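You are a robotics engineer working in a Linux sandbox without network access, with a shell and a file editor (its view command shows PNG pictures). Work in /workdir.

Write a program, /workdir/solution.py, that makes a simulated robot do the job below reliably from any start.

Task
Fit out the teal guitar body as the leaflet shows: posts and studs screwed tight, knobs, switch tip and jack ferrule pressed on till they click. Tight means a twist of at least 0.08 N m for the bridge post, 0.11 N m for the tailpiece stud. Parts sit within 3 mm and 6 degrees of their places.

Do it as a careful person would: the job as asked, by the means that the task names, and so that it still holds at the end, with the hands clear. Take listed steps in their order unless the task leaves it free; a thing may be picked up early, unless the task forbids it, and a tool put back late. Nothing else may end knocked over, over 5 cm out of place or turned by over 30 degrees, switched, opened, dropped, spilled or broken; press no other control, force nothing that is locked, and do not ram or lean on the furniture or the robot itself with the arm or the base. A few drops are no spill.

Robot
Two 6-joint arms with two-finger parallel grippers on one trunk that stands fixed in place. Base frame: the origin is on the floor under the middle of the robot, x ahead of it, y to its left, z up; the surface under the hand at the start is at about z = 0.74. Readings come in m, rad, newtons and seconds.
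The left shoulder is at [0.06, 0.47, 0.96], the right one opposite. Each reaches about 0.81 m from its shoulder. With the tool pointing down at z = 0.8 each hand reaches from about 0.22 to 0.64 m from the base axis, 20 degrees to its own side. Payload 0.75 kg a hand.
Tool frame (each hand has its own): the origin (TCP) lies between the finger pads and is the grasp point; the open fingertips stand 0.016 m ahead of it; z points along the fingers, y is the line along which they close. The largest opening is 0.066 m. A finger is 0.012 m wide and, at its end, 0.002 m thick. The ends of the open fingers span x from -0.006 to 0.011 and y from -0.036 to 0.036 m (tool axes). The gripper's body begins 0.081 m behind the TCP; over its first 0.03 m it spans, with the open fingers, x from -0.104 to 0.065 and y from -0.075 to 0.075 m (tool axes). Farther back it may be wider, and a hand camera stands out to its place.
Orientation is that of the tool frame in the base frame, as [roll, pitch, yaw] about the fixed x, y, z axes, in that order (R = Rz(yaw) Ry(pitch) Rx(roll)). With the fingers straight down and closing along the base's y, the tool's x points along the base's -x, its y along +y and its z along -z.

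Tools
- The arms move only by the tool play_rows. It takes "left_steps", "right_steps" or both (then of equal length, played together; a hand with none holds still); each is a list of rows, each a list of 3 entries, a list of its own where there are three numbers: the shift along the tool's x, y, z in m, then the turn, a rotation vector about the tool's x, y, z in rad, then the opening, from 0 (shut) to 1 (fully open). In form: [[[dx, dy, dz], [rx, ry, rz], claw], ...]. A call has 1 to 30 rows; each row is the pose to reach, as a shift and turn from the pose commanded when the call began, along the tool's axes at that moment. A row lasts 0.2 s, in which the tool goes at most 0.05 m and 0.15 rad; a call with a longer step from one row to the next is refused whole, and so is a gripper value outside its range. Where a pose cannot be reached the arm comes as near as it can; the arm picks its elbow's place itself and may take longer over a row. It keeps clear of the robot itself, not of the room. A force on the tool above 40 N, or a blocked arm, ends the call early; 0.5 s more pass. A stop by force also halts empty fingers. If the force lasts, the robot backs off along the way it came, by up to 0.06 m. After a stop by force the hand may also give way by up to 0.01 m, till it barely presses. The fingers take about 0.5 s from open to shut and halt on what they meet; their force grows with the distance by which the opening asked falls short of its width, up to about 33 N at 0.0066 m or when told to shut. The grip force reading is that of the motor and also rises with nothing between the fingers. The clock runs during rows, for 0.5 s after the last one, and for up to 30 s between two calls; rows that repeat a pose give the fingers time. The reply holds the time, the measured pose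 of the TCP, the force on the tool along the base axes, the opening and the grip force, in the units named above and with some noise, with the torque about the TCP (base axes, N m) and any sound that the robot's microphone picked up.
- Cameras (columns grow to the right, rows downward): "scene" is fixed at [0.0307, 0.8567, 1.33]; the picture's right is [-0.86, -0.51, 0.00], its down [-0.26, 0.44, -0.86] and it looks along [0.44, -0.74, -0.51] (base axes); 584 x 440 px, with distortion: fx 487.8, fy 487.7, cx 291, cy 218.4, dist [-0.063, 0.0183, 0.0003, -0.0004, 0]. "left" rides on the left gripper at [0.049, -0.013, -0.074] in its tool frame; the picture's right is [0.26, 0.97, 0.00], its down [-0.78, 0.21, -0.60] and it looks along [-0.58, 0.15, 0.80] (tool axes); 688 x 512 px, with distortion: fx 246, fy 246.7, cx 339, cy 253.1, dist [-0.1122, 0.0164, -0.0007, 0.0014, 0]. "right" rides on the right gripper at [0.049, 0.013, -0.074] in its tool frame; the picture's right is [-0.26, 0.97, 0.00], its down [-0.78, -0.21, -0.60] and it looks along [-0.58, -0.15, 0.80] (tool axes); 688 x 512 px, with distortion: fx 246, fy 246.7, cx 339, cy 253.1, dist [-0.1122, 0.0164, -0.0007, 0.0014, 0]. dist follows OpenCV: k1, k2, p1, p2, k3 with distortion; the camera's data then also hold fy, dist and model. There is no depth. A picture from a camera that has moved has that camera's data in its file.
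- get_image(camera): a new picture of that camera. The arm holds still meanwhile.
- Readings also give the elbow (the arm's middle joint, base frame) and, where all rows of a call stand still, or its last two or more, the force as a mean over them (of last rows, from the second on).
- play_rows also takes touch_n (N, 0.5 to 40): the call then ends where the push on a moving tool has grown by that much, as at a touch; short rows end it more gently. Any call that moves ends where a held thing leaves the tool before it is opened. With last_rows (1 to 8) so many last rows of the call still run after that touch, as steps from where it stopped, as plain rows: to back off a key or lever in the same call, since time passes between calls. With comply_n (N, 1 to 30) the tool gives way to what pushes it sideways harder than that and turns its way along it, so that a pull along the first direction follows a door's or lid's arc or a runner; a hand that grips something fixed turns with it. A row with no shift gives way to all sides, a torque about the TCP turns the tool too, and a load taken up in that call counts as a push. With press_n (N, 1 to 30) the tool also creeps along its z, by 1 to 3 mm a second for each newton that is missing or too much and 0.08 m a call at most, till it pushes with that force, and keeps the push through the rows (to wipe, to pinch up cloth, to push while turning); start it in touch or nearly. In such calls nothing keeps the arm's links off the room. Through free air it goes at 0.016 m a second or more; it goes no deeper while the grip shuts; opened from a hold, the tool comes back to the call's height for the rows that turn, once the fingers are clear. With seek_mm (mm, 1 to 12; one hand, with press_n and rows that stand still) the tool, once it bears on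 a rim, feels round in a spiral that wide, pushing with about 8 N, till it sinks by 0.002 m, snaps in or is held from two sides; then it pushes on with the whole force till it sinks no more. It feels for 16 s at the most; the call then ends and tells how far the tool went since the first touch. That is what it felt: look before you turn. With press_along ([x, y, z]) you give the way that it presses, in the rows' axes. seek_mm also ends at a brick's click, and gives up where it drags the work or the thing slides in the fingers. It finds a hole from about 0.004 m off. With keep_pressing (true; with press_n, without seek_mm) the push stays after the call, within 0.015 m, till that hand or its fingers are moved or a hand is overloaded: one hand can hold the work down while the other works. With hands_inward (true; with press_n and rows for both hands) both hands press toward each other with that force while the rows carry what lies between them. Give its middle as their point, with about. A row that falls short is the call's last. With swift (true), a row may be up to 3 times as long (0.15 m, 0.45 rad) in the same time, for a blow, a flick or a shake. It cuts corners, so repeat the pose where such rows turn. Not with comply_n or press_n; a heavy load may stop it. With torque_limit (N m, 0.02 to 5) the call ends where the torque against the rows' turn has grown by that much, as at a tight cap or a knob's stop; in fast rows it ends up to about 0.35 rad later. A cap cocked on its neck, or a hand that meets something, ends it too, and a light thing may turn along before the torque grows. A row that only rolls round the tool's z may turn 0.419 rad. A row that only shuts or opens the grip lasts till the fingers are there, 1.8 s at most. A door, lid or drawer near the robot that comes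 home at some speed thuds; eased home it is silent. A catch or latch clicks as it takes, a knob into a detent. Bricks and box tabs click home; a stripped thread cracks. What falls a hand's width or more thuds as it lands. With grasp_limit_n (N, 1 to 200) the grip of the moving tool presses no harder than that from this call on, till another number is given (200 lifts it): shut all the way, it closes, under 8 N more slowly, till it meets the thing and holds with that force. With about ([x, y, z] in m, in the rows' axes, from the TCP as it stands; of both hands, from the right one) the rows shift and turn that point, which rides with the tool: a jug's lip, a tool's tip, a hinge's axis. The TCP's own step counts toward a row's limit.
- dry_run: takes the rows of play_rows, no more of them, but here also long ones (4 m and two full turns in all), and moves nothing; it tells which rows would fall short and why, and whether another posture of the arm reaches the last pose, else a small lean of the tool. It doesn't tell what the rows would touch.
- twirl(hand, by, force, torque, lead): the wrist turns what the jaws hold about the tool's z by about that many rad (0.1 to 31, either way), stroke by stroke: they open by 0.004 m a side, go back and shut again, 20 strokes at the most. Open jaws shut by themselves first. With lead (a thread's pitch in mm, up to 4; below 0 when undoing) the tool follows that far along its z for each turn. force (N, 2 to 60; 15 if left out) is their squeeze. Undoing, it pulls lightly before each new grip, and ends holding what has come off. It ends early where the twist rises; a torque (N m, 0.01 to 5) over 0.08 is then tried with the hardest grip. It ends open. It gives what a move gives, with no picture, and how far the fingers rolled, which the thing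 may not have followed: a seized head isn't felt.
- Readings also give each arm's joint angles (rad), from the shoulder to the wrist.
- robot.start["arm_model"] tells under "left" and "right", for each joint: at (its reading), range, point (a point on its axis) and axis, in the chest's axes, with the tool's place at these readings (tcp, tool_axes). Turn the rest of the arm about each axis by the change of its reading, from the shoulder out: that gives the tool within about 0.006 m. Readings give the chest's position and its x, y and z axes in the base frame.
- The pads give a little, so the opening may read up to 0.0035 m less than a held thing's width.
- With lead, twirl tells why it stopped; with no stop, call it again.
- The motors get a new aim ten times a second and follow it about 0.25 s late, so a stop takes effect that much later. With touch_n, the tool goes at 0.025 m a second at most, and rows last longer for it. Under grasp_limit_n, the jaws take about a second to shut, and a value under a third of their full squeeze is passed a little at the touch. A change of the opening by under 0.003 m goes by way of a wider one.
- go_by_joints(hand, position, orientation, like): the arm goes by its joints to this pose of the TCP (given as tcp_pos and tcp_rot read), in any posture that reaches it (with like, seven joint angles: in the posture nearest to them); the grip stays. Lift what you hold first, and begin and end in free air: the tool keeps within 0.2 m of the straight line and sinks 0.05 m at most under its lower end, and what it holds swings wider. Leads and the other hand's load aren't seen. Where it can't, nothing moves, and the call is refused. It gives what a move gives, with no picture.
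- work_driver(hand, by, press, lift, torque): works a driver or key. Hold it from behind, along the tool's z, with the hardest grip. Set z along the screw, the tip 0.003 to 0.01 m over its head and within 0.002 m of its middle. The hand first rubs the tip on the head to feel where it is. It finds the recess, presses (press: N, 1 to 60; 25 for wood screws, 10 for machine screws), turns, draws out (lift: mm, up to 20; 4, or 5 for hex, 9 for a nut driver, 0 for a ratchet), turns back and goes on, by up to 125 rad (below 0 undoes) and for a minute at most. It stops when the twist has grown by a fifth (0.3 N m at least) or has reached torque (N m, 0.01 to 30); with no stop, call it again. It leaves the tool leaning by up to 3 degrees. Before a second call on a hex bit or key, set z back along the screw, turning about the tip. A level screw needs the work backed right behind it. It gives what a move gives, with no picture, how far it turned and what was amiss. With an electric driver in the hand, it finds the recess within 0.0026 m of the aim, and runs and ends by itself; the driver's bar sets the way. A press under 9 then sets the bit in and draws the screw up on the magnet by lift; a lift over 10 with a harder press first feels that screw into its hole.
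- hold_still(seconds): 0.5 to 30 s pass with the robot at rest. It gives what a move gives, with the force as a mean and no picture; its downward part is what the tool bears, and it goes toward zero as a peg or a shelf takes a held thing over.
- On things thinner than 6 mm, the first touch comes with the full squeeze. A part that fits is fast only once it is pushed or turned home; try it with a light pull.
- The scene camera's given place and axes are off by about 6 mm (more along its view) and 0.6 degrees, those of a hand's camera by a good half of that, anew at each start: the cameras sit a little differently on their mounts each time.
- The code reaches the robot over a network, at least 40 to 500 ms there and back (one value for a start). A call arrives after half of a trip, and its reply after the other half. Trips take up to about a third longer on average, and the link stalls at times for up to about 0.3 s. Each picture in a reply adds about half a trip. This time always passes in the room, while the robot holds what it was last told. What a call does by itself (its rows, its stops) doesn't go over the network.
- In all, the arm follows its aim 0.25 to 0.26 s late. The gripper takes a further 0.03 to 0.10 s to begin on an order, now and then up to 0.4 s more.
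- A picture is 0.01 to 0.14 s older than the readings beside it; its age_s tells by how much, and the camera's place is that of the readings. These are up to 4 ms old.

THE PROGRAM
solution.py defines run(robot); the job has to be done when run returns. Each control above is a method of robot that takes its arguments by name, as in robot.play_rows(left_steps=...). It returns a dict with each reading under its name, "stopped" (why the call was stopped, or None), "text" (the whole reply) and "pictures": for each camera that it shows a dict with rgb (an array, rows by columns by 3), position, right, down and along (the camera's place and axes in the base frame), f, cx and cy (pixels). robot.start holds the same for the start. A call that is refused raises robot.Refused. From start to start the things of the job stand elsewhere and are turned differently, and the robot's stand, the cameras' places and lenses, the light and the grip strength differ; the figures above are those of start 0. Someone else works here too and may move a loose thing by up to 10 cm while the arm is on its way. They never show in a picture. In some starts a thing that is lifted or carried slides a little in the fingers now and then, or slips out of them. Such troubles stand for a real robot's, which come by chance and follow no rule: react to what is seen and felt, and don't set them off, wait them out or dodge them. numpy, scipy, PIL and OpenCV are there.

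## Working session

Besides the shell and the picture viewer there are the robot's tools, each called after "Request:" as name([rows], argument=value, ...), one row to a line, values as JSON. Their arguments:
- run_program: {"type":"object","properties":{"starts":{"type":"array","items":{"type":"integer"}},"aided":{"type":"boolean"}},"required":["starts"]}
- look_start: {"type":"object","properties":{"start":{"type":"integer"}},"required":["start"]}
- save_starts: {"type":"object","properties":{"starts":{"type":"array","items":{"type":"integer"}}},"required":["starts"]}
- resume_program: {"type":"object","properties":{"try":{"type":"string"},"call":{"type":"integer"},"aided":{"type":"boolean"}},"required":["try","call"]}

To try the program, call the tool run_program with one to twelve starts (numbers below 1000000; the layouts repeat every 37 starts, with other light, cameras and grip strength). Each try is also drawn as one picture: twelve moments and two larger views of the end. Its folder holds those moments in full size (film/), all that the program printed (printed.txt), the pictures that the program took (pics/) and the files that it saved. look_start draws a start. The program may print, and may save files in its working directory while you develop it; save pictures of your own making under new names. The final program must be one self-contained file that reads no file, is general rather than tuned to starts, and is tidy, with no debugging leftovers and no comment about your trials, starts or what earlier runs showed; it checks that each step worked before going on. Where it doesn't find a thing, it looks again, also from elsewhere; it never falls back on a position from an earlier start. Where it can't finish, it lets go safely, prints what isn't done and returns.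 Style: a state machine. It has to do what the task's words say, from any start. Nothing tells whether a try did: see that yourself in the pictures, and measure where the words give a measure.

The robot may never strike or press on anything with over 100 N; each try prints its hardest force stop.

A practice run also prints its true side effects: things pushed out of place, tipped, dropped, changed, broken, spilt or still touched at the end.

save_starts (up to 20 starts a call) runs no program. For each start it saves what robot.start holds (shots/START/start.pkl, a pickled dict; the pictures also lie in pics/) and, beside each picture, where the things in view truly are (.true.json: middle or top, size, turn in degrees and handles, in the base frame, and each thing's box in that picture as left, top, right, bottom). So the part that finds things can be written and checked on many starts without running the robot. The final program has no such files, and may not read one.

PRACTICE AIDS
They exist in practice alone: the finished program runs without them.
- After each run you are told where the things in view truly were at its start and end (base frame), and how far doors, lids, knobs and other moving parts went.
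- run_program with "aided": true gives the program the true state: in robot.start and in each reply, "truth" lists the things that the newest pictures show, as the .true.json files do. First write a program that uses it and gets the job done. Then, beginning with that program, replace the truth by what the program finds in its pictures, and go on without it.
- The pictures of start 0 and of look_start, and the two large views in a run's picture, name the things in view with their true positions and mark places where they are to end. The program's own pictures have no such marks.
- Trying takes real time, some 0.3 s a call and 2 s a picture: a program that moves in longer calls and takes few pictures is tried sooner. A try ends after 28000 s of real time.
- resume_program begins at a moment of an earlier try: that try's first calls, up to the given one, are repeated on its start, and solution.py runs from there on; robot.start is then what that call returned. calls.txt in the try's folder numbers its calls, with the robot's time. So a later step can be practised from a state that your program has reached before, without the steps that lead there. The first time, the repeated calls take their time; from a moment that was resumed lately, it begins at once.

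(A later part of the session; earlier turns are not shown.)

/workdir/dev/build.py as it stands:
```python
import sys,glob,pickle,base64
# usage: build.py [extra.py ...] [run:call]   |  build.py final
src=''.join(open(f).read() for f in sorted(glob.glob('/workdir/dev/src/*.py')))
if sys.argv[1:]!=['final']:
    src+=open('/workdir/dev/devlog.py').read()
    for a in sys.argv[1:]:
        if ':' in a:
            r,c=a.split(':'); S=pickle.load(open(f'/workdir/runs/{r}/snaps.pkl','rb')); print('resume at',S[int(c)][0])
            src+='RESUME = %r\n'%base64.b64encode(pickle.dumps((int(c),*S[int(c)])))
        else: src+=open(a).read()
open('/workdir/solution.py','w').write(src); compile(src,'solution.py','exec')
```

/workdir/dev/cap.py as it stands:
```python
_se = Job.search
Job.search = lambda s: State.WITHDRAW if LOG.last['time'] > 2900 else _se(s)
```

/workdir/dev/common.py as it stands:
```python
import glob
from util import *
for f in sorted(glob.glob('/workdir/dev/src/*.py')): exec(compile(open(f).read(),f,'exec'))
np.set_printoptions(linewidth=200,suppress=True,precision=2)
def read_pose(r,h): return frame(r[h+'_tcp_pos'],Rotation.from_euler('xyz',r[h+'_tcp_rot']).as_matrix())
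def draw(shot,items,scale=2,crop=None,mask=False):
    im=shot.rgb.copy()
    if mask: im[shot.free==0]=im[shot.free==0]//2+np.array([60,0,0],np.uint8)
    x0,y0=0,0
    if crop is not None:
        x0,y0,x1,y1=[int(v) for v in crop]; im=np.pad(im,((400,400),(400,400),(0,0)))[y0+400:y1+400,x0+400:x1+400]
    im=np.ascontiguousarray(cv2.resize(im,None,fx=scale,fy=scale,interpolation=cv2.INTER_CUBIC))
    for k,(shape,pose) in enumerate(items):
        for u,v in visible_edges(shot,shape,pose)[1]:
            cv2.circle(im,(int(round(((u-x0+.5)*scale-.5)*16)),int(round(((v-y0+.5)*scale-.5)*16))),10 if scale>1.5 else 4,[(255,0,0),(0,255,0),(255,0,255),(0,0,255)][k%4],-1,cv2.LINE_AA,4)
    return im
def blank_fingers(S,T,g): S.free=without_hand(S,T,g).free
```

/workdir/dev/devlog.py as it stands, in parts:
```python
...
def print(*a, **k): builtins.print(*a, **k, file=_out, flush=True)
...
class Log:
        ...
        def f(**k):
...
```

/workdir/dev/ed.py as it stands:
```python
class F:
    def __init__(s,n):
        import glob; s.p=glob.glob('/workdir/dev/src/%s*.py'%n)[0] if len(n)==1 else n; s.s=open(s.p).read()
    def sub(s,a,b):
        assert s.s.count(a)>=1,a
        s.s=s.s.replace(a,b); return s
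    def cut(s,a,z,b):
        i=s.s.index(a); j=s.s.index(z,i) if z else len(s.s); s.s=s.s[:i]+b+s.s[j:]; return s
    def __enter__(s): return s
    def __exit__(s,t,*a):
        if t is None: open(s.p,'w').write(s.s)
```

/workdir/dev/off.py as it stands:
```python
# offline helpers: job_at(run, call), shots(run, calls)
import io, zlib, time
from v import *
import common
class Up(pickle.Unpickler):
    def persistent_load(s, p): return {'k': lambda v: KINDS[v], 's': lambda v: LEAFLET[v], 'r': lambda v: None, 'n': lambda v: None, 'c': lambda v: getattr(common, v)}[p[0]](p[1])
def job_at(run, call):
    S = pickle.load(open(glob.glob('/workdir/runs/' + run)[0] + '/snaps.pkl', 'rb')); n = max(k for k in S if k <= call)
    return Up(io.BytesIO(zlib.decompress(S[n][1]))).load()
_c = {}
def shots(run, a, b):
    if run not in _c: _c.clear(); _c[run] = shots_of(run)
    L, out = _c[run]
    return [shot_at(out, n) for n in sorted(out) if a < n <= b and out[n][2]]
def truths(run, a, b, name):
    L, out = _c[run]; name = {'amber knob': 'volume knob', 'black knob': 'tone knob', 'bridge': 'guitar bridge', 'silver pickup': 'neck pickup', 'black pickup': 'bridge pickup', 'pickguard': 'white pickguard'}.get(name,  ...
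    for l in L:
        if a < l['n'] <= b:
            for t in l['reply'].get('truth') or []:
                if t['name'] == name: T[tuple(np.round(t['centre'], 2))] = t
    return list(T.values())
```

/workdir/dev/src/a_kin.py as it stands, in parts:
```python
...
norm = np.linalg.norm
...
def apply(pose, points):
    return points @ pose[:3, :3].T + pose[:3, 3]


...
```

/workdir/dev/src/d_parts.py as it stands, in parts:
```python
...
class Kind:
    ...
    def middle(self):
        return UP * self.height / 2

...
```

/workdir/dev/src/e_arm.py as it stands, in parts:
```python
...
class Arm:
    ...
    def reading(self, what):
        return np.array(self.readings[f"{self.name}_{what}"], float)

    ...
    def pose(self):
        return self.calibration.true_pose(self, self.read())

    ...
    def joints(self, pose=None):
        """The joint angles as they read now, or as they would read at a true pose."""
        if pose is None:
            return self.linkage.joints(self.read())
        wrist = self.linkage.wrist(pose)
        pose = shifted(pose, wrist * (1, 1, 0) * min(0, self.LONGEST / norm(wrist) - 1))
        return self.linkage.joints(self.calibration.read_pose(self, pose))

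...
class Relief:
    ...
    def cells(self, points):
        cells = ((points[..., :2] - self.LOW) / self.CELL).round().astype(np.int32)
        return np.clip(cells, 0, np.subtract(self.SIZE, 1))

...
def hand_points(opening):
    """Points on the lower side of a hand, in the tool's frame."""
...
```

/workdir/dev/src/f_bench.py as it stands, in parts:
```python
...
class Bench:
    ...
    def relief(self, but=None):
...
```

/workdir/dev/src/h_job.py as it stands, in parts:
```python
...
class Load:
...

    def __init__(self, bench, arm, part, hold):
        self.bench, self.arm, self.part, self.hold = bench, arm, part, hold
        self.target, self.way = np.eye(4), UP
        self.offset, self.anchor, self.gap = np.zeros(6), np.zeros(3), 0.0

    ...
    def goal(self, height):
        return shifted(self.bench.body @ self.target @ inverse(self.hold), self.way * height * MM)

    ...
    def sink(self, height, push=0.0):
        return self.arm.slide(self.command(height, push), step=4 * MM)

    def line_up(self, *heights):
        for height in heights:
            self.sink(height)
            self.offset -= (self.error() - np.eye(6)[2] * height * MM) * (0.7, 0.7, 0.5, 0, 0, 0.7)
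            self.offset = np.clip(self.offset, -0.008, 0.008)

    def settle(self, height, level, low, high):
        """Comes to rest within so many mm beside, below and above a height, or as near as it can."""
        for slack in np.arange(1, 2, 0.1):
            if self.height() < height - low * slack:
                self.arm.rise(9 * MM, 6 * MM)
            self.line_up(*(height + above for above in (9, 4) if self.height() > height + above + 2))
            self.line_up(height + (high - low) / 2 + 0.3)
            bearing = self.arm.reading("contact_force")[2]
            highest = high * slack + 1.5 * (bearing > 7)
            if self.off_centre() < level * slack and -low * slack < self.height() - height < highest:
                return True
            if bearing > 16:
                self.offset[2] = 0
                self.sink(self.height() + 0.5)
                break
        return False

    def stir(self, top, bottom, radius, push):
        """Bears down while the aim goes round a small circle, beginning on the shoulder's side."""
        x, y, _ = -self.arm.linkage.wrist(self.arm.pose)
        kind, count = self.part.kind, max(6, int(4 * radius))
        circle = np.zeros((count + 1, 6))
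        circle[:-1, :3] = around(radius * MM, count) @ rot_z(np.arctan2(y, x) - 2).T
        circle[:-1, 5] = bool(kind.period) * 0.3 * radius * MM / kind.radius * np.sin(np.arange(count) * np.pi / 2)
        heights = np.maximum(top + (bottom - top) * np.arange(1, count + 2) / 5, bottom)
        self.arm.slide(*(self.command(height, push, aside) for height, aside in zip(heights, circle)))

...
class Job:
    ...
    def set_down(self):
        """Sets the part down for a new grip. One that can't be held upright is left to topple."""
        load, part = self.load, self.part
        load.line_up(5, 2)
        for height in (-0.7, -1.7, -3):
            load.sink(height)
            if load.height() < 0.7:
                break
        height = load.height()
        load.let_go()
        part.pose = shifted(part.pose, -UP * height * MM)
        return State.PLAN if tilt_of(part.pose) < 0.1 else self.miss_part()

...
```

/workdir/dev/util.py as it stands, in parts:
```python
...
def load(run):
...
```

```bash
cd /workdir/dev; awk '/ PLAN #16[0-9]/,/ SEARCH #182/' /workdir/runs/035_start142/out.txt | cut -c1-230; python3 v.py 035_start142 173,186 0.8 2; sed -n 1,186p src/e_arm.py
```

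```text
 PLAN #162 t298
   plan right cost 42.2 gcost 1.0 lean 136 seats 0 [ 2.7  0.7 26.4] places 18 width 17
 APPROACH #162 t298
    travel#163 [-0.8  1.2  0.2] gap 41.1
   fit#164 0.75 [ 0.   0.7  1.6 -1.8 -0.4 -0. ]
 TAKE #164 t307
    travel#165 [-2.   1.1 -0.8] gap 28.1
    sink[9.] [-3.4 -0.8  7.8  0.1] F [-4 -1  4]
    sink[4.] [-0.8  0.   3.3  0.3] F [-4  0  3]
    sink[0.2] [-0.   0.2  0.8  0.1] F [-3  0  3]
    settled#168 True
    gap 15.9 7.7
    gap 15.3 32.5
 CARRY #170 t317
   dest 0 [ 453.  -317.1  760.3] tilt 91 lean 45 cost 9.2 stretch 0.457
    travel#171 [-2.9 -0.6 -8. ] gap 15.3
   fit#172 0.71 [ 0.2 -0.2 -0.4  0.9  0.2 -0.1]
   inspect True [-0.  -0.3  0.  -0.  -0.   0.9]
 SET_DOWN #172 t323
    sink[5.] [ 4.9  1.1 17.3  0.1] F [-8 -8 24]
    sink[2.] [ 6.4  1.3 16.2  0.7] F [-11 -11  34]
    sink[-0.7] [ 6.7  1.1 15.3  0.8] F [-7 -9 36]
   !#176 play_rows: stopped in row 1 (right hand): the force on the tool passed its limit at 40 N (the readings are from after the stop);M
    sink[-1.7] [ 6.9  1.9 15.1  1. ] F [ 3  2 -1]
   !#178 play_rows: stopped in row 9 (right hand): the force on the tool passed its limit at 40 N (the readings are from after the stop);M
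    sink[-3.] [ 6.8  2.  14.9  0.8] F [0 1 0]
 SEARCH #182 t336
# ---------------------------------------------------------------- the arms

DOWN = np.diag([-1.0, 1, -1])
PAD_END = np.array([FINGER_OFFSET, 0, FINGERTIP])


class Arm:
    """Moves one hand through true poses and takes its pictures."""

    STIFFNESS = np.array([600, 290, 280, 250, 110, 35.0])
    LONGEST = 0.6

    def __init__(self, robot, readings, calibration, name):
        self.robot, self.readings, self.calibration, self.name = robot, readings, calibration, name
        self.side = 1 if name == "left" else -1
        shoulder = np.add(readings["chest position"], readings["arm_model"][name]["point"][1])
        self.linkage = Linkage(shoulder.round(3))
        self.command, self.opening, self.clicked = self.read(), FULL_GAP, False
        self.mount = inverse(self.read()) @ camera_of(readings["pictures"][name])

    def reading(self, what):
        return np.array(self.readings[f"{self.name}_{what}"], float)

    def read(self):
        return frame(self.reading("tcp_pos"), Rotation.from_euler("xyz", self.reading("tcp_rot")).as_matrix())

    @property
    def pose(self):
        return self.calibration.true_pose(self, self.read())

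    @property
    def gap(self):
        return float(self.reading("finger_gap"))

    def joints(self, pose=None):
        """The joint angles as they read now, or as they would read at a true pose."""
        if pose is None:
            return self.linkage.joints(self.read())
        wrist = self.linkage.wrist(pose)
        pose = shifted(pose, wrist * (1, 1, 0) * min(0, self.LONGEST / norm(wrist) - 1))
        return self.linkage.joints(self.calibration.read_pose(self, pose))

    def strain(self, poses):
        """How awkward poses are for the arm; infinite where they are out of its range."""
        q, stretch = self.linkage.joints(poses), self.linkage.stretch(poses)
        shares = np.maximum(0, [(stretch - 0.57) / 0.026, (0.24 - stretch) / 0.08, (abs(q[..., 3]) - 1.2) / 1.2,
                                (0.6 - q[..., 4]) / 0.3, (q[..., 4] - 1.85) / 0.22, (abs(q[..., 5]) - 2.3) / 0.58])
        costs = (shares ** 2 + 8 * shares ** 12).sum(0) + 0.1 * abs(q[..., 5])
        stooping = np.maximum(0, q[..., 1] - 1.17) / 0.012
        return np.where(shares.max(0) < 1, costs + stooping ** 2, np.inf)

    def over(self, point, yaw=None, lean=0.0):
        """The pose that points down at a point, leaning away from the shoulder."""
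        x, y, _ = point - self.linkage.shoulder
        outward, yaw = np.arctan2(y, x), -0.26 * self.side if yaw is None else yaw
        return frame(point, rot_z(outward) @ rot_y(-lean) @ rot_z(yaw - outward) @ DOWN)

    def call(self, control, **arguments):
        reply = getattr(self.robot, control)(**arguments)
        self.readings.update(reply)
        heard = str(reply.get("heard"))
        self.clicked = (self.clicked or "snap" in heard) and heard.rfind("pop") <= heard.rfind("snap")
        return reply

    def picture(self):
        return Shot(self.robot.get_image(camera=self.name)["pictures"][self.name])

    def look(self):
        shot, pose = self.picture(), self.pose
        shot.camera = pose @ self.mount
        return without_hand(shot, pose, self.gap)

    def find_mount(self):
        """Finds the camera's place on the hand from the outline of the open fingers."""
        shot = self.picture()
        shot.camera = self.mount
        fit = fit_shape([shot], finger_shape(self.gap), np.eye(4), looseness(5, 0.22),
                        (30, 20, 12, 7, 4, 2, 1.5), self.mount[:3, 3])
        if fit.support > 0.85:
            self.mount = inverse(fit.pose) @ self.mount
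        return fit.support > 0.85

    def lags(self, q):
        """By how much an aim must lead each joint: against its weight, and against its friction."""
        tool, points, _ = self.linkage.chain(q)
        reach, forearm = norm((points[3] + tool[:3, 3] - 2 * points[0])[:2]) / 2, norm((points[3] - points[2])[:2])
        return (np.array([0, -0.04 * reach, -0.03 * forearm, 0, 0, 0]),
                np.array([0.0015, 0.003 + 0.021 * reach, 0.005, 0.002, 0.002, 0.002]))

    def aim(self, pose, push=0.0, sinking=1):
        """The command with which the hand sinks (or rises) to a pose and bears down there with a force."""
        q = self.joints(pose)
        weight, friction = self.lags(q)
        give = push * self.linkage.jacobian(q)[2] / self.STIFFNESS
        return self.linkage.tool(q + weight + sinking * friction * np.eye(6)[1] - give)

    def play(self, commands, **options):
        """Leads the command through the given ones; tells whether it got to the end."""
        for first in range(0, len(commands), 30):
            steps, claw = inverse(self.command) @ np.array(commands[first:first + 30]), self.opening / FULL_GAP
            rows = [[step[:3, 3].tolist(), rot_vector(step[:3, :3]).tolist(), claw] for step in steps]
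            reply = self.call("play_rows", **{f"{self.name}_steps": rows}, **options)
            if reply["stopped"] or "out of reach" in reply["text"]:
                self.jump(self.aim(self.pose, sinking=0))
                return False
            self.command = commands[first + len(steps) - 1]
        return True

    def slide(self, *commands, step=30 * MM, **options):
        """Leads the command along straight lines."""
        rows = []
        for start, end in zip((self.command, *commands), commands):
            twist = twist_between(start, end)
            count = int(max(norm(twist[:3]) / step, norm(twist[3:]) / 0.145)) + 1
            rows += [twisted(start, twist * k / count) for k in range(1, count)] + [end]
        return self.play(rows, **options)

    def miss(self, pose, point=PAD_END):
        """The twist that is left from the tool to a pose, taken at a point of the tool."""
        return twist_between(self.pose @ frame(point), pose @ frame(point))

    def rise(self, by, step=12 * MM, way=UP):
        """Takes up the shoulder's slack and goes up."""
        return self.slide(*(self.aim(shifted(self.pose, way * height), sinking=-1) for height in (0, by)), step=step)

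    def jump(self, command):
        """Sets the command outright. Rows only ever add to it, and after a stop it is not known exactly."""
        q, s = self.linkage.joints(command), -self.side
        try:
            done = not self.call("go_by_joints", hand=self.name, position=command[:3, 3].tolist(),
                                 orientation=Rotation.from_matrix(command[:3, :3]).as_euler("xyz").tolist(),
                                 like=[s * q[0], q[1], 0.0, q[2], s * q[3], q[4], s * q[5]])["stopped"]
        except self.robot.Refused:
            done = False
        self.command = command if done else self.aim(self.pose, sinking=0)
        return done

    def swing(self, pose):
        """Goes by the joints, through free air."""
        goal = self.joints(pose)
        weight, friction = self.lags(goal)
        command = self.linkage.tool(goal + weight + friction * np.sign(goal - self.joints()))
        return self.jump(command) or self.slide(command) and self.jump(command)

    def grip(self, opening, **options):
        self.opening = float(np.clip(opening, 0, FULL_GAP))
        return self.play([self.command], **options)

    def roll(self, angle, axis, opening, pace, **options):
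        """Sets the fingers and turns them about a line through the wrist; tells why it stopped early, if it did."""
        def turned(by):
            return twisted(np.eye(4), np.r_[0, 0, 0, by * axis], -self.linkage.HAND * UP)
        before, self.opening = self.joints()[5], opening
        turns = np.linspace(0, angle, min(30, int(abs(angle) / pace) + 2))
        rows = [[turned(by)[:3, 3].round(7).tolist(), (by * axis).tolist(), opening / FULL_GAP] for by in turns]
        stop = self.call("play_rows", **{f"{self.name}_steps": rows}, **options)["stopped"] or ""
        self.command = self.command @ turned(self.joints()[5] - before if stop else angle)
        if stop:
            self.jump(self.command if "torque" in stop else self.aim(self.pose, sinking=0))
        return stop

    def travel(self, goal, relief, points, margin):
        """Goes up, across and down to a pose, so that the tool's points clear the relief by a margin."""
        start, shares = self.pose, np.linspace(0, 1, 81)
        first, last = self.linkage.joints(start), self.linkage.joints(goal)
        path = np.array([self.linkage.tool(first + share * (last - first)) for share in shares])
        path[:, :3, 3] = start[:3, 3] + shares[:, None] * (goal - start)[:3, 3]
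        turn = max(norm(twist_between(a, b)[3:]) for a, b in zip(path, path[1:]))
        stride = int(np.clip(min(0.135 / (turn + 1e-6), 80 * 36 * MM / (norm((goal - start)[:3, 3]) + 1e-6)), 1, 80))
        path[:, 2, 3] += np.maximum(0, relief.overlap(points, path) + margin)
        path[-1, 2, 3] = max(path[-1, 2, 3], goal[2, 3] + 12 * MM)
        path[:, 2, 3] = maximum_filter1d(path[:, 2, 3], 4 * stride + 1)
        rising = [self.aim(pose, sinking=-1) for pose in (start, path[0], path[0]) if (path[0] - start)[2, 3] > 5 * MM]
        across = [self.aim(pose, sinking=0) for pose in path[::-stride][::-1]]
        sinking = [self.aim(shifted(goal, UP * height)) for height in np.array([60, 35, 18, 7, 0]) * MM
                   if height <= path[-1, 2, 3] - goal[2, 3] + 1e-6]
        return self.slide(*rising, *across, self.aim(path[-1], sinking=-0.5), *sinking, step=45 * MM)


def camera_of(picture):
    left, _, right = np.linalg.svd(np.array([picture["right"], picture["down"], picture["along"]], float).T)
    return frame(picture["position"], left @ right)


# ---------------------------------------------------------------- room for the hands
```

```bash
cd /workdir/dev; ls /workdir/runs/035_start142/film; grep -n "def hand_points" -B14 -A16 src/*.py | cut -d- -f3- | cut -c1-130; python3 - <<'E'
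from off import *
j=job_at('035_start142',172); a=j.arm; print(a.pose.round(3), a.joints().round(2)); L=j.load; g=L.goal(0)
P=apply(g,hand_points(a.gap)); rel=j.bench.relief(but=j.part); c=rel.cells(P); d=P[:,2]-rel.heights[c[:,0],c[:,1]]
o=np.argsort(d); far=norm(hand_points(a.gap),axis=1)>.06
print([(hand_points(a.gap)[i].round(3).tolist(),P[i].round(3).tolist(),round(d[i],3)) for i in o[far[o]][:3]])
print([(p.kind.name,p.middle.round(3).tolist()) for p in j.bench.parts if p.middle[1]<0])
E
python3 v.py 035_start142 164,172,186 0.66 3
```

```text
00_0s.png
01_19s.png
02_61s.png
03_109s.png
04_132s.png
05_164s.png
06_195s.png
07_241s.png
08_307s.png
09_381s.png
10_491s.png
11_544s.png
        return self.depths(points, poses)[:, -1]

    def cost(self, points, poses):
        """The fingertips may just reach the floor; anything deeper counts."""
        depths = np.maximum(self.depths(points, poses) / MM - 2, 0)
        return np.minimum(depths, 1) @ list(self.MARGINS.values()) + 3 * depths[:, 0]


def way_out(tool):
    """The steepest way up that keeps a part midway between the fingers, for a unit of height."""
    closing = tool[:3, 1]
    return (UP - closing * closing[2]) / max(0.3, 1 - closing[2] ** 2)


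src/e_arm.py:243:def hand_points(opening):
    """Points on the lower side of a hand, in the tool's frame."""
    corners = np.array([[(4.9, 0, 16), (-4.9, 0, 16), (-4.9, 2, 16), (4.9, 2, 16)],
                        [(21, 4.5, -38), (-24.5, 5.3, -38), (-18, 26, -38), (21, 26, -38)]], float)
    corners = np.concatenate([corners, (corners + np.roll(corners, 1, 1)) / 2], 1)
    finger = np.concatenate([corners[0] + share * (corners[1] - corners[0]) for share in np.linspace(0, 1, 7) ** 1.5])
    finger = finger * MM + (FINGER_OFFSET, opening / 2, 0)
    housing = [(x, y, -72) for x in (-108, -70, -35, 0, 35) for y in (-78, -40, 0, 40, 78) if x > -50 or abs(y) < 50]
    housing += [(68, y, -64) for y in (-35, 0, 35)]
    return np.r_[finger, finger * (1, -1, 1), np.array(housing) * MM]


[[ 0.2  -0.96  0.18  0.46]
 [-0.69 -0.27 -0.67 -0.33]
 [ 0.7   0.01 -0.72  0.78]
 [ 0.    0.    0.    1.  ]] [ 0.64  0.74  1.63 -0.74  1.25 -0.71]
[([-0.108, -0.04, -0.072], [0.458, -0.195, 0.74], np.float64(-0.0)), ([-0.108, 0.0, -0.072], [0.42, -0.206, 0.74], np.float64(0.0)), ([-0.108, 0.04, -0.072], [0.382, -0.218, 0.741], np.float64(0.001))]
[('rack', [0.576, -0.317, 0.749]), ('pickup ring', [0.342, -0.252, 0.746]), ('pickup ring', [0.443, -0.425, 0.744]), ('bridge', [0.341, -0.415, 0.744]), ('silver pickup', [0.736, -0.291, 0.752]), ('black pickup', [0.334, -0.327, 0.753]), ('bridge post', [0.429, -0.249, 0.755]), ('tailpiece stud', [0.46, -0.331, 0.777])]
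```

View /tmp/a.png

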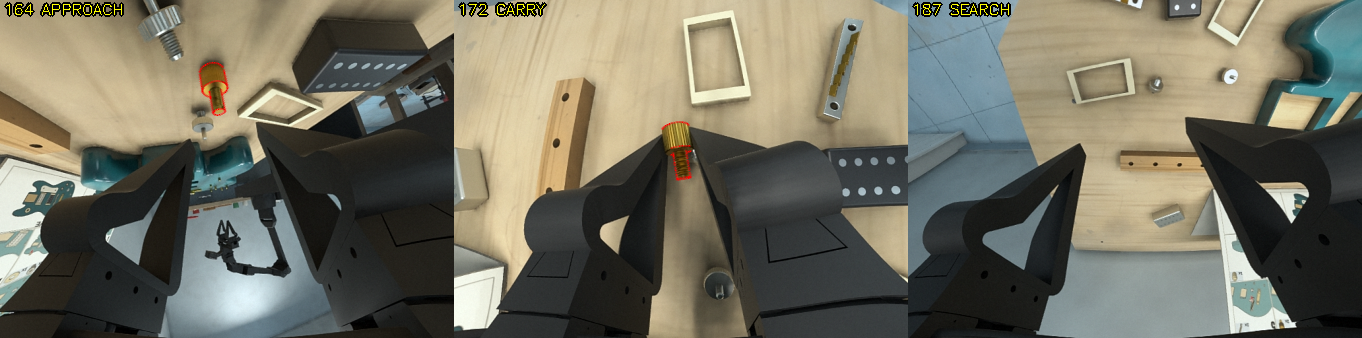

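```bash
cd /workdir/dev; cat > e91.py <<'E'
from ed import *
with F('h') as f:
    f.sub('''        load.line_up(5, 2)
        for height in (-0.7, -1.7, -3):
            load.sink(height)
            if load.height() < 0.7:
                break
        height = load.height()
''','''        load.touch_down()
        height = load.height()
''')
    f.sub('''            bearing = self.arm.reading("contact_force")[2]
            highest = high * slack + 1.5 * (bearing > 7)
''','''            highest = high * slack + 1.5 * (self.arm.bearing > 7)
''')
    f.sub("            if bearing > 16:","            if self.arm.bearing > self.BLOCKED:")
    f.sub('''    def __init__(self, bench, arm, part, hold):
''','''    BLOCKED = 16    # an upward force in N that the joints' friction can't explain

    def __init__(self, bench, arm, part, hold):
''')
    f.sub('''    def stir(self, top''','''    def touch_down(self):
        """Lowers the part till it rests on its target, or something is in the way."""
        for height in (5, 2, -0.7, -1.7, -3):
            lower = self.line_up if height > 0 else self.sink
            lower(height)
            if height < 0 and self.height() < 0.7 or self.height() > height + 3 and self.arm.bearing > self.BLOCKED:
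                return

    def stir(self, top''')
with F('e') as f:
    f.sub('''    def joints(self, pose=None):''','''    @property
    def bearing(self):
        return self.reading("contact_force")[2]

    def joints(self, pose=None):''')
E
PYTHONPATH=. python3 e91.py; python3 build.py cap.py; cp -r src old/src_036
```

```text
(no output)
```

Request:
run_program(starts=[151,152,158,161,164,166,167,175,179,180], aided=true)

```text
start 151: the program ran to its end; ended at 1787 s after 978 calls; force stops 0; side effects: none; picture: runs/036_start151/film.png
truly, at the start (base frame, m): neck pickup middle [0.365, -0.327, 0.752], turned 101.0 degrees; pickup ring middle [0.681, -0.279, 0.744], turned 86.0 degrees; bridge pickup middle [0.379, -0.526, 0.752], turned 79.0 degrees; pickup ring middle [0.476, -0.39, 0.744], turned 104.0 degrees; guitar bridge middle [0.347, -0.436, 0.746], turned 55.0 degrees; tailpiece middle [0.522, -0.511, 0.746], turned -141.0 degrees; white pickguard middle [0.576, 0.306, 0.758], turned -89.0 degrees; switch washer middle [0.499, 0.359, 0.757], turned -89.0 degrees; bridge post middle [0.637, -0.332, 0.754], turned -84.0 degrees; tailpiece stud middle [0.729, -0.455, 0.755], turned -171.0 degrees; bridge post middle [0.521, -0.288, 0.754], turned 129.0 degrees; tailpiece stud middle [0.449, -0.303, 0.755], turned -88.0 degrees; volume knob middle [0.313, 0.228, 0.747], turned 102.0 degrees; volume knob middle [0.361, 0.295, 0.747], turned 141.0 degrees; tone knob middle [0.406, 0.293, 0.747], turned 172.0 degrees; tone knob middle [0.374, 0.346, 0.747], turned -26.0 degrees
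truly, at the end (base frame, m): neck pickup middle [0.463, -0.111, 0.782], turned 90.0 degrees; pickup ring middle [0.461, -0.027, 0.788], turned 90.0 degrees; bridge pickup middle [0.462, -0.026, 0.782], turned -90.0 degrees; pickup ring middle [0.463, -0.11, 0.788], turned 90.0 degrees; guitar bridge middle [0.463, 0.028, 0.798], turned -89.0 degrees; tailpiece middle [0.461, 0.075, 0.79], turned 90.0 degrees; white pickguard middle [0.391, -0.078, 0.785], turned -90.0 degrees; switch washer middle [0.547, -0.159, 0.785], turned -38.0 degrees; tailpiece stud middle [0.421, 0.075, 0.788], turned -163.0 degrees; bridge post middle [0.425, 0.028, 0.788], turned 51.0 degrees; tailpiece stud middle [0.503, 0.076, 0.788], turned -19.0 degrees; volume knob middle [0.372, 0.034, 0.794], turned 90.0 degrees; volume knob middle [0.332, 0.064, 0.794], turned 112.0 degrees; tone knob middle [0.377, 0.107, 0.794], turned 159.0 degrees; tone knob middle [0.337, 0.125, 0.794], turned -54.0 degrees; switch tip middle [0.547, -0.16, 0.8], turned -79.0 degrees
calls 978 pics 112 sim 1786 wall 1775 cpu 172 mem 289 left []

start 152: the program ran to its end; ended at 1668 s after 840 calls; force stops 0; side effects: none; picture: runs/036_start152/film.png
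truly, at the start (base frame, m): neck pickup middle [0.344, -0.262, 0.752], turned 166.0 degrees; pickup ring middle [0.72, -0.304, 0.744], turned -125.0 degrees; bridge pickup middle [0.326, -0.396, 0.752], turned -4.0 degrees; pickup ring middle [0.46, -0.322, 0.744], turned -179.0 degrees; guitar bridge middle [0.444, -0.424, 0.746], turned -40.0 degrees; tailpiece middle [0.657, -0.432, 0.746], turned -90.0 degrees; white pickguard middle [0.568, 0.344, 0.758], turned -91.0 degrees; bridge post middle [0.284, -0.223, 0.754], turned -4.0 degrees; tailpiece stud middle [0.521, -0.248, 0.755], turned 97.0 degrees; bridge post middle [0.281, -0.276, 0.754], turned 26.0 degrees; tailpiece stud middle [0.512, -0.379, 0.755], turned -120.0 degrees; volume knob middle [0.311, 0.295, 0.747], turned -23.0 degrees; volume knob middle [0.35, 0.517, 0.747], turned -33.0 degrees; tone knob middle [0.276, 0.437, 0.747], turned 140.0 degrees; switch tip middle [0.423, 0.395, 0.749], turned 12.0 degrees; jack ferrule middle [0.329, 0.365, 0.75], turned -119.0 degrees
truly, at the end (base frame, m): neck pickup middle [0.462, -0.058, 0.782], turned 91.0 degrees; pickup ring middle [0.462, -0.058, 0.788], turned -89.0 degrees; bridge pickup middle [0.461, 0.027, 0.782], turned 91.0 degrees; pickup ring middle [0.461, 0.027, 0.788], turned -89.0 degrees; guitar bridge middle [0.46, 0.08, 0.798], turned 90.0 degrees; tailpiece middle [0.46, 0.128, 0.79], turned 90.0 degrees; white pickguard middle [0.389, -0.026, 0.785], turned -89.0 degrees; switch washer middle [0.546, -0.107, 0.785], turned -117.0 degrees; bridge post middle [0.498, 0.08, 0.788], turned 35.0 degrees; tailpiece stud middle [0.501, 0.128, 0.788], turned 167.0 degrees; bridge post middle [0.424, 0.08, 0.788], turned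 -26.0 degrees; tailpiece stud middle [0.419, 0.128, 0.788], turned -27.0 degrees; volume knob middle [0.371, 0.086, 0.794], turned -37.0 degrees; volume knob middle [0.33, 0.116, 0.794], turned -107.0 degrees; tone knob middle [0.335, 0.177, 0.794], turned 12.0 degrees; tone knob middle [0.375, 0.159, 0.794], turned 111.0 degrees
calls 840 pics 104 sim 1667 wall 1755 cpu 149 mem 292 left []

start 158: the program ran to its end; ended at 1798 s after 881 calls; force stops 0; side effects: none; picture: runs/036_start158/film.png
truly, at the start (base frame, m): neck pickup middle [0.443, -0.263, 0.752], turned -84.0 degrees; pickup ring middle [0.705, -0.275, 0.744], turned 175.0 degrees; bridge pickup middle [0.702, -0.38, 0.752], turned -173.0 degrees; pickup ring middle [0.444, -0.366, 0.744], turned -110.0 degrees; guitar bridge middle [0.417, -0.471, 0.746], turned 148.0 degrees; tailpiece middle [0.535, -0.464, 0.746], turned -109.0 degrees; white pickguard middle [0.562, 0.348, 0.758], turned -88.0 degrees; switch washer middle [0.484, 0.4, 0.757], turned -88.0 degrees; bridge post middle [0.342, -0.332, 0.754], turned 78.0 degrees; tailpiece stud middle [0.519, -0.278, 0.755], turned 154.0 degrees; bridge post middle [0.356, -0.374, 0.754], turned -132.0 degrees; tailpiece stud middle [0.334, -0.238, 0.755], turned -63.0 degrees; volume knob middle [0.407, 0.356, 0.747], turned -74.0 degrees; volume knob middle [0.262, 0.072, 0.747], turned -131.0 degrees; tone knob middle [0.657, 0.348, 0.747], turned -125.0 degrees; tone knob middle [0.712, 0.281, 0.747], turned -21.0 degrees
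truly, at the end (base frame, m): neck pickup middle [0.462, -0.058, 0.782], turned -90.0 degrees; pickup ring middle [0.462, 0.026, 0.788], turned 90.0 degrees; bridge pickup middle [0.461, 0.027, 0.782], turned -90.0 degrees; pickup ring middle [0.462, -0.058, 0.788], turned -90.0 degrees; guitar bridge middle [0.461, 0.079, 0.798], turned -90.0 degrees; tailpiece middle [0.46, 0.127, 0.79], turned 90.0 degrees; white pickguard middle [0.389, -0.026, 0.785], turned -90.0 degrees; switch washer middle [0.547, -0.108, 0.785], turned -127.0 degrees; bridge post middle [0.498, 0.08, 0.788], turned 132.0 degrees; tailpiece stud middle [0.419, 0.127, 0.788], turned -114.0 degrees; bridge post middle [0.424, 0.079, 0.788], turned -3.0 degrees; tailpiece stud middle [0.501, 0.128, 0.788], turned -16.0 degrees; volume knob middle [0.331, 0.116, 0.794], turned -120.0 degrees; volume knob middle [0.371, 0.086, 0.794], turned -145.0 degrees; tone knob middle [0.375, 0.159, 0.794], turned -155.0 degrees; tone knob middle [0.335, 0.177, 0.794], turned -170.0 degrees
calls 881 pics 118 sim 1798 wall 1831 cpu 178 mem 286 left []

start 161: the program ran to its end; ended at 1737 s after 921 calls; force stops 0; side effects: none; picture: runs/036_start161/film.png
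truly, at the start (base frame, m): neck pickup middle [0.366, -0.264, 0.752], turned -15.0 degrees; pickup ring middle [0.472, -0.259, 0.744], turned -82.0 degrees; bridge pickup middle [0.698, -0.411, 0.752], turned 110.0 degrees; pickup ring middle [0.478, -0.336, 0.744], turned -84.0 degrees; guitar bridge middle [0.356, -0.398, 0.746], turned -93.0 degrees; tailpiece middle [0.436, -0.458, 0.746], turned -87.0 degrees; white pickguard middle [0.586, 0.414, 0.758], turned -94.0 degrees; switch washer middle [0.514, 0.475, 0.757], turned -94.0 degrees; bridge post middle [0.508, -0.362, 0.754], turned -104.0 degrees; tailpiece stud middle [0.296, -0.263, 0.755], turned -43.0 degrees; bridge post middle [0.374, -0.351, 0.754], turned 8.0 degrees; tailpiece stud middle [0.274, -0.316, 0.755], turned -139.0 degrees; volume knob middle [0.335, 0.411, 0.747], turned 96.0 degrees; volume knob middle [0.388, 0.312, 0.747], turned -70.0 degrees; tone knob middle [0.279, 0.281, 0.747], turned -45.0 degrees; tone knob middle [0.413, 0.385, 0.747], turned 75.0 degrees
truly, at the end (base frame, m): neck pickup middle [0.463, -0.059, 0.782], turned -90.0 degrees; pickup ring middle [0.463, 0.028, 0.788], turned 90.0 degrees; bridge pickup middle [0.462, 0.027, 0.782], turned 90.0 degrees; pickup ring middle [0.463, -0.059, 0.788], turned -89.0 degrees; guitar bridge middle [0.461, 0.079, 0.798], turned 90.0 degrees; tailpiece middle [0.46, 0.127, 0.79], turned 90.0 degrees; white pickguard middle [0.389, -0.026, 0.785], turned -89.0 degrees; switch washer middle [0.547, -0.108, 0.785], turned -128.0 degrees; tailpiece stud middle [0.502, 0.128, 0.788], turned -137.0 degrees; bridge post middle [0.424, 0.079, 0.788], turned -9.0 degrees; tailpiece stud middle [0.42, 0.127, 0.788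], turned -75.0 degrees; volume knob middle [0.331, 0.115, 0.794], turned 52.0 degrees; volume knob middle [0.371, 0.086, 0.794], turned -84.0 degrees; tone knob middle [0.376, 0.159, 0.794], turned -43.0 degrees; tone knob middle [0.336, 0.176, 0.794], turned 45.0 degrees; switch tip middle [0.546, -0.108, 0.8], turned 60.0 degrees
calls 921 pics 131 sim 1737 wall 1900 cpu 269 mem 287 left []

start 164: the program ran to its end; ended at 2970 s after 1625 calls; force stops 8, the hardest at 40 N; side effects: none; picture: runs/036_start164/film.png
truly, at the start (base frame, m): neck pickup middle [0.346, -0.401, 0.752], turned -139.0 degrees; pickup ring middle [0.377, -0.553, 0.744], turned -165.0 degrees; bridge pickup middle [0.635, -0.375, 0.752], turned 159.0 degrees; pickup ring middle [0.492, -0.428, 0.744], turned 85.0 degrees; guitar bridge middle [0.414, -0.37, 0.746], turned 178.0 degrees; tailpiece middle [0.515, -0.599, 0.746], turned 62.0 degrees; white pickguard middle [0.58, 0.298, 0.758], turned -91.0 degrees; switch washer middle [0.505, 0.354, 0.757], turned -91.0 degrees; bridge post middle [0.323, -0.325, 0.754], turned 38.0 degrees; tailpiece stud middle [0.312, -0.473, 0.755], turned 59.0 degrees; bridge post middle [0.517, -0.502, 0.754], turned 115.0 degrees; tailpiece stud middle [0.376, -0.328, 0.755], turned -109.0 degrees; volume knob middle [0.753, 0.312, 0.747], turned -126.0 degrees; volume knob middle [0.415, 0.355, 0.747], turned 2.0 degrees; tone knob middle [0.41, 0.176, 0.747], turned 132.0 degrees; tone knob middle [0.354, 0.439, 0.747], turned 31.0 degrees
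truly, at the end (base frame, m): neck pickup middle [0.346, -0.401, 0.752], turned -139.0 degrees; pickup ring middle [0.377, -0.553, 0.744], turned -165.0 degrees; bridge pickup middle [0.635, -0.375, 0.752], turned 159.0 degrees; pickup ring middle [0.492, -0.428, 0.744], turned 85.0 degrees; guitar bridge middle [0.414, -0.37, 0.746], turned 178.0 degrees; tailpiece middle [0.46, 0.022, 0.79], turned -61.0 degrees; white pickguard middle [0.58, 0.298, 0.758], turned -91.0 degrees; switch washer middle [0.505, 0.354, 0.757], turned -91.0 degrees; bridge post middle [0.515, -0.002, 0.788], turned 157.0 degrees; tailpiece stud middle [0.406, 0.083, 0.799], turned 133.0 degrees; bridge post middle [0.45, -0.038, 0.788], turned -166.0 degrees; volume knob middle [0.753, 0.312, 0.747], turned -126.0 degrees; volume knob middle [0.415, 0.355, 0.747], turned 2.0 degrees; tone knob middle [0.354, 0.439, 0.747], turned 31.0 degrees; switch tip middle [0.412, 0.274, 0.745], turned 117.0 degrees; trim board middle [0.544, 0.298, 0.751], turned -91.0 degrees
calls 1625 pics 179 sim 2970 wall 3630 cpu 1233 mem 327 left [3, 4, 5, 6, 7, 8, 9, 10, 11, 12, 13, 14, 15, 16, 17]

start 166: the program ran to its end; ended at 1760 s after 838 calls; force stops 0; side effects: none; picture: runs/036_start166/film.png
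truly, at the start (base frame, m): neck pickup middle [0.324, -0.255, 0.752], turned 21.0 degrees; pickup ring middle [0.43, -0.247, 0.744], turned -81.0 degrees; bridge pickup middle [0.43, -0.338, 0.752], turned -79.0 degrees; pickup ring middle [0.585, -0.499, 0.744], turned 130.0 degrees; guitar bridge middle [0.39, -0.464, 0.746], turned -124.0 degrees; tailpiece middle [0.49, -0.399, 0.746], turned -90.0 degrees; white pickguard middle [0.573, 0.375, 0.758], turned -90.0 degrees; switch washer middle [0.498, 0.43, 0.757], turned -90.0 degrees; bridge post middle [0.643, -0.175, 0.754], turned 21.0 degrees; tailpiece stud middle [0.611, -0.232, 0.755], turned 145.0 degrees; bridge post middle [0.281, -0.33, 0.754], turned -144.0 degrees; tailpiece stud middle [0.673, -0.324, 0.755], turned -129.0 degrees; volume knob middle [0.432, 0.395, 0.747], turned 171.0 degrees; volume knob middle [0.466, 0.499, 0.747], turned 89.0 degrees; tone knob middle [0.706, 0.361, 0.747], turned 77.0 degrees; tone knob middle [0.33, 0.295, 0.747], turned -82.0 degrees
truly, at the end (base frame, m): neck pickup middle [0.461, -0.06, 0.782], turned -90.0 degrees; pickup ring middle [0.462, 0.026, 0.788], turned 91.0 degrees; bridge pickup middle [0.462, 0.026, 0.782], turned 91.0 degrees; pickup ring middle [0.462, -0.06, 0.788], turned 91.0 degrees; guitar bridge middle [0.461, 0.078, 0.798], turned 90.0 degrees; tailpiece middle [0.46, 0.126, 0.79], turned 90.0 degrees; white pickguard middle [0.389, -0.027, 0.785], turned -89.0 degrees; switch washer middle [0.546, -0.108, 0.785], turned -127.0 degrees; bridge post middle [0.498, 0.079, 0.788], turned 14.0 degrees; tailpiece stud middle [0.502, 0.127, 0.788], turned -160.0 degrees; bridge post middle [0.424, 0.078, 0.788], turned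 173.0 degrees; tailpiece stud middle [0.42, 0.126, 0.788], turned -39.0 degrees; volume knob middle [0.371, 0.085, 0.794], turned 140.0 degrees; volume knob middle [0.331, 0.115, 0.794], turned 43.0 degrees; tone knob middle [0.335, 0.176, 0.794], turned 92.0 degrees; tone knob middle [0.375, 0.158, 0.794], turned -99.0 degrees
calls 838 pics 99 sim 1760 wall 1732 cpu 142 mem 287 left []

start 167: the program ran to its end; ended at 2942 s after 1561 calls; force stops 0; side effects: none; picture: runs/036_start167/film.png
truly, at the start (base frame, m): neck pickup middle [0.355, -0.291, 0.752], turned -99.0 degrees; pickup ring middle [0.746, -0.353, 0.744], turned -146.0 degrees; bridge pickup middle [0.372, -0.394, 0.752], turned 110.0 degrees; pickup ring middle [0.342, -0.502, 0.744], turned -62.0 degrees; guitar bridge middle [0.266, -0.435, 0.746], turned 178.0 degrees; tailpiece middle [0.492, -0.409, 0.746], turned 116.0 degrees; white pickguard middle [0.568, 0.336, 0.758], turned -91.0 degrees; switch washer middle [0.494, 0.393, 0.757], turned -91.0 degrees; bridge post middle [0.443, -0.299, 0.754], turned -95.0 degrees; tailpiece stud middle [0.285, -0.3, 0.755], turned 168.0 degrees; bridge post middle [0.695, -0.18, 0.754], turned 116.0 degrees; tailpiece stud middle [0.425, -0.536, 0.755], turned 39.0 degrees; volume knob middle [0.648, 0.275, 0.747], turned 78.0 degrees; volume knob middle [0.304, 0.263, 0.747], turned -177.0 degrees; tone knob middle [0.392, 0.265, 0.747], turned -42.0 degrees; tone knob middle [0.37, 0.416, 0.747], turned -38.0 degrees
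truly, at the end (base frame, m): neck pickup middle [0.462, -0.109, 0.782], turned -90.0 degrees; pickup ring middle [0.462, -0.024, 0.788], turned 90.0 degrees; bridge pickup middle [0.462, -0.024, 0.782], turned -89.0 degrees; pickup ring middle [0.463, -0.109, 0.788], turned -89.0 degrees; guitar bridge middle [0.461, 0.029, 0.798], turned -90.0 degrees; tailpiece middle [0.461, 0.077, 0.79], turned -90.0 degrees; white pickguard middle [0.39, -0.077, 0.785], turned -90.0 degrees; switch washer middle [0.547, -0.158, 0.785], turned -128.0 degrees; tailpiece stud middle [0.502, 0.078, 0.788], turned -143.0 degrees; tailpiece stud middle [0.42, 0.077, 0.788], turned 111.0 degrees; volume knob middle [0.648, 0.275, 0.747], turned 78.0 degrees; volume knob middle [0.304, 0.263, 0.747], turned -177.0 degrees; tone knob middle [0.392, 0.265, 0.747], turned -42.0 degrees; tone knob middle [0.37, 0.416, 0.747], turned -38.0 degrees; switch tip middle [0.301, 0.303, 0.749], turned -150.0 degrees; jack ferrule middle [0.411, 0.163, 0.782], turned 81.0 degrees
calls 1561 pics 231 sim 2942 wall 2777 cpu 511 mem 290 left [13, 14, 15, 16, 17]

start 175: the program ran to its end; ended at 1887 s after 992 calls; force stops 0; side effects: none; picture: runs/036_start175/film.png
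truly, at the start (base frame, m): neck pickup middle [0.33, -0.268, 0.752], turned -79.0 degrees; pickup ring middle [0.463, -0.251, 0.744], turned -103.0 degrees; bridge pickup middle [0.391, -0.355, 0.752], turned 93.0 degrees; pickup ring middle [0.686, -0.371, 0.744], turned -65.0 degrees; guitar bridge middle [0.488, -0.324, 0.746], turned 73.0 degrees; tailpiece middle [0.464, -0.511, 0.746], turned -102.0 degrees; white pickguard middle [0.575, 0.384, 0.758], turned -88.0 degrees; switch washer middle [0.498, 0.437, 0.757], turned -88.0 degrees; bridge post middle [0.494, -0.39, 0.754], turned 40.0 degrees; tailpiece stud middle [0.312, -0.379, 0.755], turned -5.0 degrees; bridge post middle [0.378, -0.454, 0.754], turned -51.0 degrees; tailpiece stud middle [0.45, -0.255, 0.755], turned 153.0 degrees; volume knob middle [0.42, 0.362, 0.747], turned 154.0 degrees; volume knob middle [0.292, 0.371, 0.747], turned -167.0 degrees; tone knob middle [0.337, 0.324, 0.747], turned -146.0 degrees; tone knob middle [0.408, 0.431, 0.747], turned 171.0 degrees
truly, at the end (base frame, m): neck pickup middle [0.461, -0.058, 0.782], turned -90.0 degrees; pickup ring middle [0.461, 0.029, 0.788], turned 90.0 degrees; bridge pickup middle [0.461, 0.028, 0.782], turned -90.0 degrees; pickup ring middle [0.461, -0.058, 0.788], turned -89.0 degrees; guitar bridge middle [0.461, 0.08, 0.798], turned -90.0 degrees; tailpiece middle [0.46, 0.129, 0.79], turned 90.0 degrees; white pickguard middle [0.389, -0.025, 0.785], turned -90.0 degrees; switch washer middle [0.546, -0.107, 0.785], turned -128.0 degrees; bridge post middle [0.498, 0.081, 0.788], turned 86.0 degrees; tailpiece stud middle [0.502, 0.129, 0.788], turned 113.0 degrees; bridge post middle [0.424, 0.08, 0.788],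 turned -114.0 degrees; tailpiece stud middle [0.42, 0.128, 0.788], turned -146.0 degrees; volume knob middle [0.371, 0.087, 0.794], turned 124.0 degrees; volume knob middle [0.331, 0.117, 0.794], turned 159.0 degrees; tone knob middle [0.376, 0.16, 0.794], turned -160.0 degrees; tone knob middle [0.336, 0.178, 0.794], turned 127.0 degrees
calls 992 pics 146 sim 1887 wall 1954 cpu 244 mem 301 left []

start 179: the program ran to its end; ended at 1371 s after 533 calls; force stops 0; side effects: none; picture: runs/036_start179/film.png
truly, at the start (base frame, m): neck pickup middle [0.733, -0.289, 0.752], turned 33.0 degrees; pickup ring middle [0.44, -0.424, 0.744], turned 10.0 degrees; bridge pickup middle [0.331, -0.327, 0.752], turned -83.0 degrees; pickup ring middle [0.339, -0.251, 0.744], turned -111.0 degrees; guitar bridge middle [0.338, -0.414, 0.746], turned 164.0 degrees; tailpiece middle [0.685, -0.442, 0.746], turned -133.0 degrees; white pickguard middle [0.528, 0.36, 0.758], turned -100.0 degrees; switch washer middle [0.464, 0.428, 0.757], turned -100.0 degrees; bridge post middle [0.449, -0.336, 0.75], turned -159.0 degrees; tailpiece stud middle [0.497, -0.227, 0.755], turned -169.0 degrees; bridge post middle [0.426, -0.247, 0.754], turned 124.0 degrees; tailpiece stud middle [0.421, -0.298, 0.755], turned -67.0 degrees; volume knob middle [0.617, 0.528, 0.747], turned 3.0 degrees; volume knob middle [0.617, 0.295, 0.747], turned 71.0 degrees; tone knob middle [0.319, 0.425, 0.747], turned 77.0 degrees; tone knob middle [0.475, 0.542, 0.747], turned -176.0 degrees
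truly, at the end (base frame, m): neck pickup middle [0.733, -0.289, 0.752], turned 33.0 degrees; pickup ring middle [0.44, -0.424, 0.744], turned 10.0 degrees; bridge pickup middle [0.331, -0.327, 0.752], turned -83.0 degrees; pickup ring middle [0.339, -0.251, 0.744], turned -111.0 degrees; guitar bridge middle [0.338, -0.414, 0.746], turned 164.0 degrees; tailpiece middle [0.685, -0.442, 0.746], turned -133.0 degrees; white pickguard middle [0.528, 0.36, 0.758], turned -100.0 degrees; switch washer middle [0.464, 0.428, 0.757], turned -100.0 degrees; bridge post middle [0.424, 0.077, 0.787], turned -83.0 degrees; tailpiece stud middle [0.497, -0.227, 0.755], turned -169.0 degrees; bridge post middle [0.5, 0.078, 0.788], turned -178.0 degrees; tailpiece stud middle [0.421, -0.298, 0.755], turned -67.0 degrees; volume knob middle [0.617, 0.528, 0.747], turned 3.0 degrees; volume knob middle [0.617, 0.295, 0.747], turned 71.0 degrees; tone knob middle [0.319, 0.425, 0.747], turned 77.0 degrees; tone knob middle [0.475, 0.542, 0.747], turned -176.0 degrees
calls 533 pics 57 sim 1371 wall 1265 cpu 110 mem 292 left [1, 2, 3, 4, 5, 6, 7, 8, 9, 10, 11, 12, 13, 14, 15, 16, 17]

start 180: the program ran to its end; ended at 1501 s after 859 calls; force stops 0; side effects: none; picture: runs/036_start180/film.png
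truly, at the start (base frame, m): neck pickup middle [0.5, -0.461, 0.752], turned -120.0 degrees; pickup ring middle [0.459, -0.248, 0.744], turned -103.0 degrees; bridge pickup middle [0.382, -0.354, 0.752], turned -3.0 degrees; pickup ring middle [0.48, -0.33, 0.744], turned -94.0 degrees; guitar bridge middle [0.393, -0.46, 0.746], turned -9.0 degrees; tailpiece middle [0.708, -0.396, 0.746], turned 8.0 degrees; white pickguard middle [0.573, 0.375, 0.758], turned -90.0 degrees; switch washer middle [0.498, 0.43, 0.757], turned -90.0 degrees; bridge post middle [0.321, -0.26, 0.754], turned 96.0 degrees; tailpiece stud middle [0.285, -0.385, 0.755], turned 172.0 degrees; bridge post middle [0.702, -0.268, 0.754], turned 147.0 degrees; tailpiece stud middle [0.319, -0.324, 0.755], turned -88.0 degrees; volume knob middle [0.363, 0.451, 0.747], turned 132.0 degrees; volume knob middle [0.401, 0.513, 0.747], turned 28.0 degrees; tone knob middle [0.408, 0.336, 0.747], turned -80.0 degrees; tone knob middle [0.306, 0.367, 0.747], turned 82.0 degrees
truly, at the end (base frame, m): neck pickup middle [0.461, -0.058, 0.782], turned -89.0 degrees; pickup ring middle [0.462, 0.028, 0.788], turned 91.0 degrees; bridge pickup middle [0.461, 0.028, 0.782], turned 91.0 degrees; pickup ring middle [0.461, -0.058, 0.788], turned -89.0 degrees; guitar bridge middle [0.46, 0.081, 0.798], turned 91.0 degrees; tailpiece middle [0.459, 0.129, 0.79], turned -90.0 degrees; white pickguard middle [0.389, -0.025, 0.785], turned -89.0 degrees; switch washer middle [0.546, -0.106, 0.785], turned -149.0 degrees; bridge post middle [0.497, 0.082, 0.788], turned 96.0 degrees; bridge post middle [0.423, 0.081, 0.788], turned -167.0 degrees; tailpiece stud middle [0.501, 0.13, 0.788], turned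 -49.0 degrees; volume knob middle [0.37, 0.087, 0.794], turned 88.0 degrees; volume knob middle [0.33, 0.116, 0.794], turned -32.0 degrees; tone knob middle [0.374, 0.16, 0.794], turned -109.0 degrees; tone knob middle [0.334, 0.177, 0.794], turned 68.0 degrees; switch tip middle [0.547, -0.106, 0.8], turned -22.0 degrees
calls 859 pics 115 sim 1501 wall 1615 cpu 183 mem 289 left []
```

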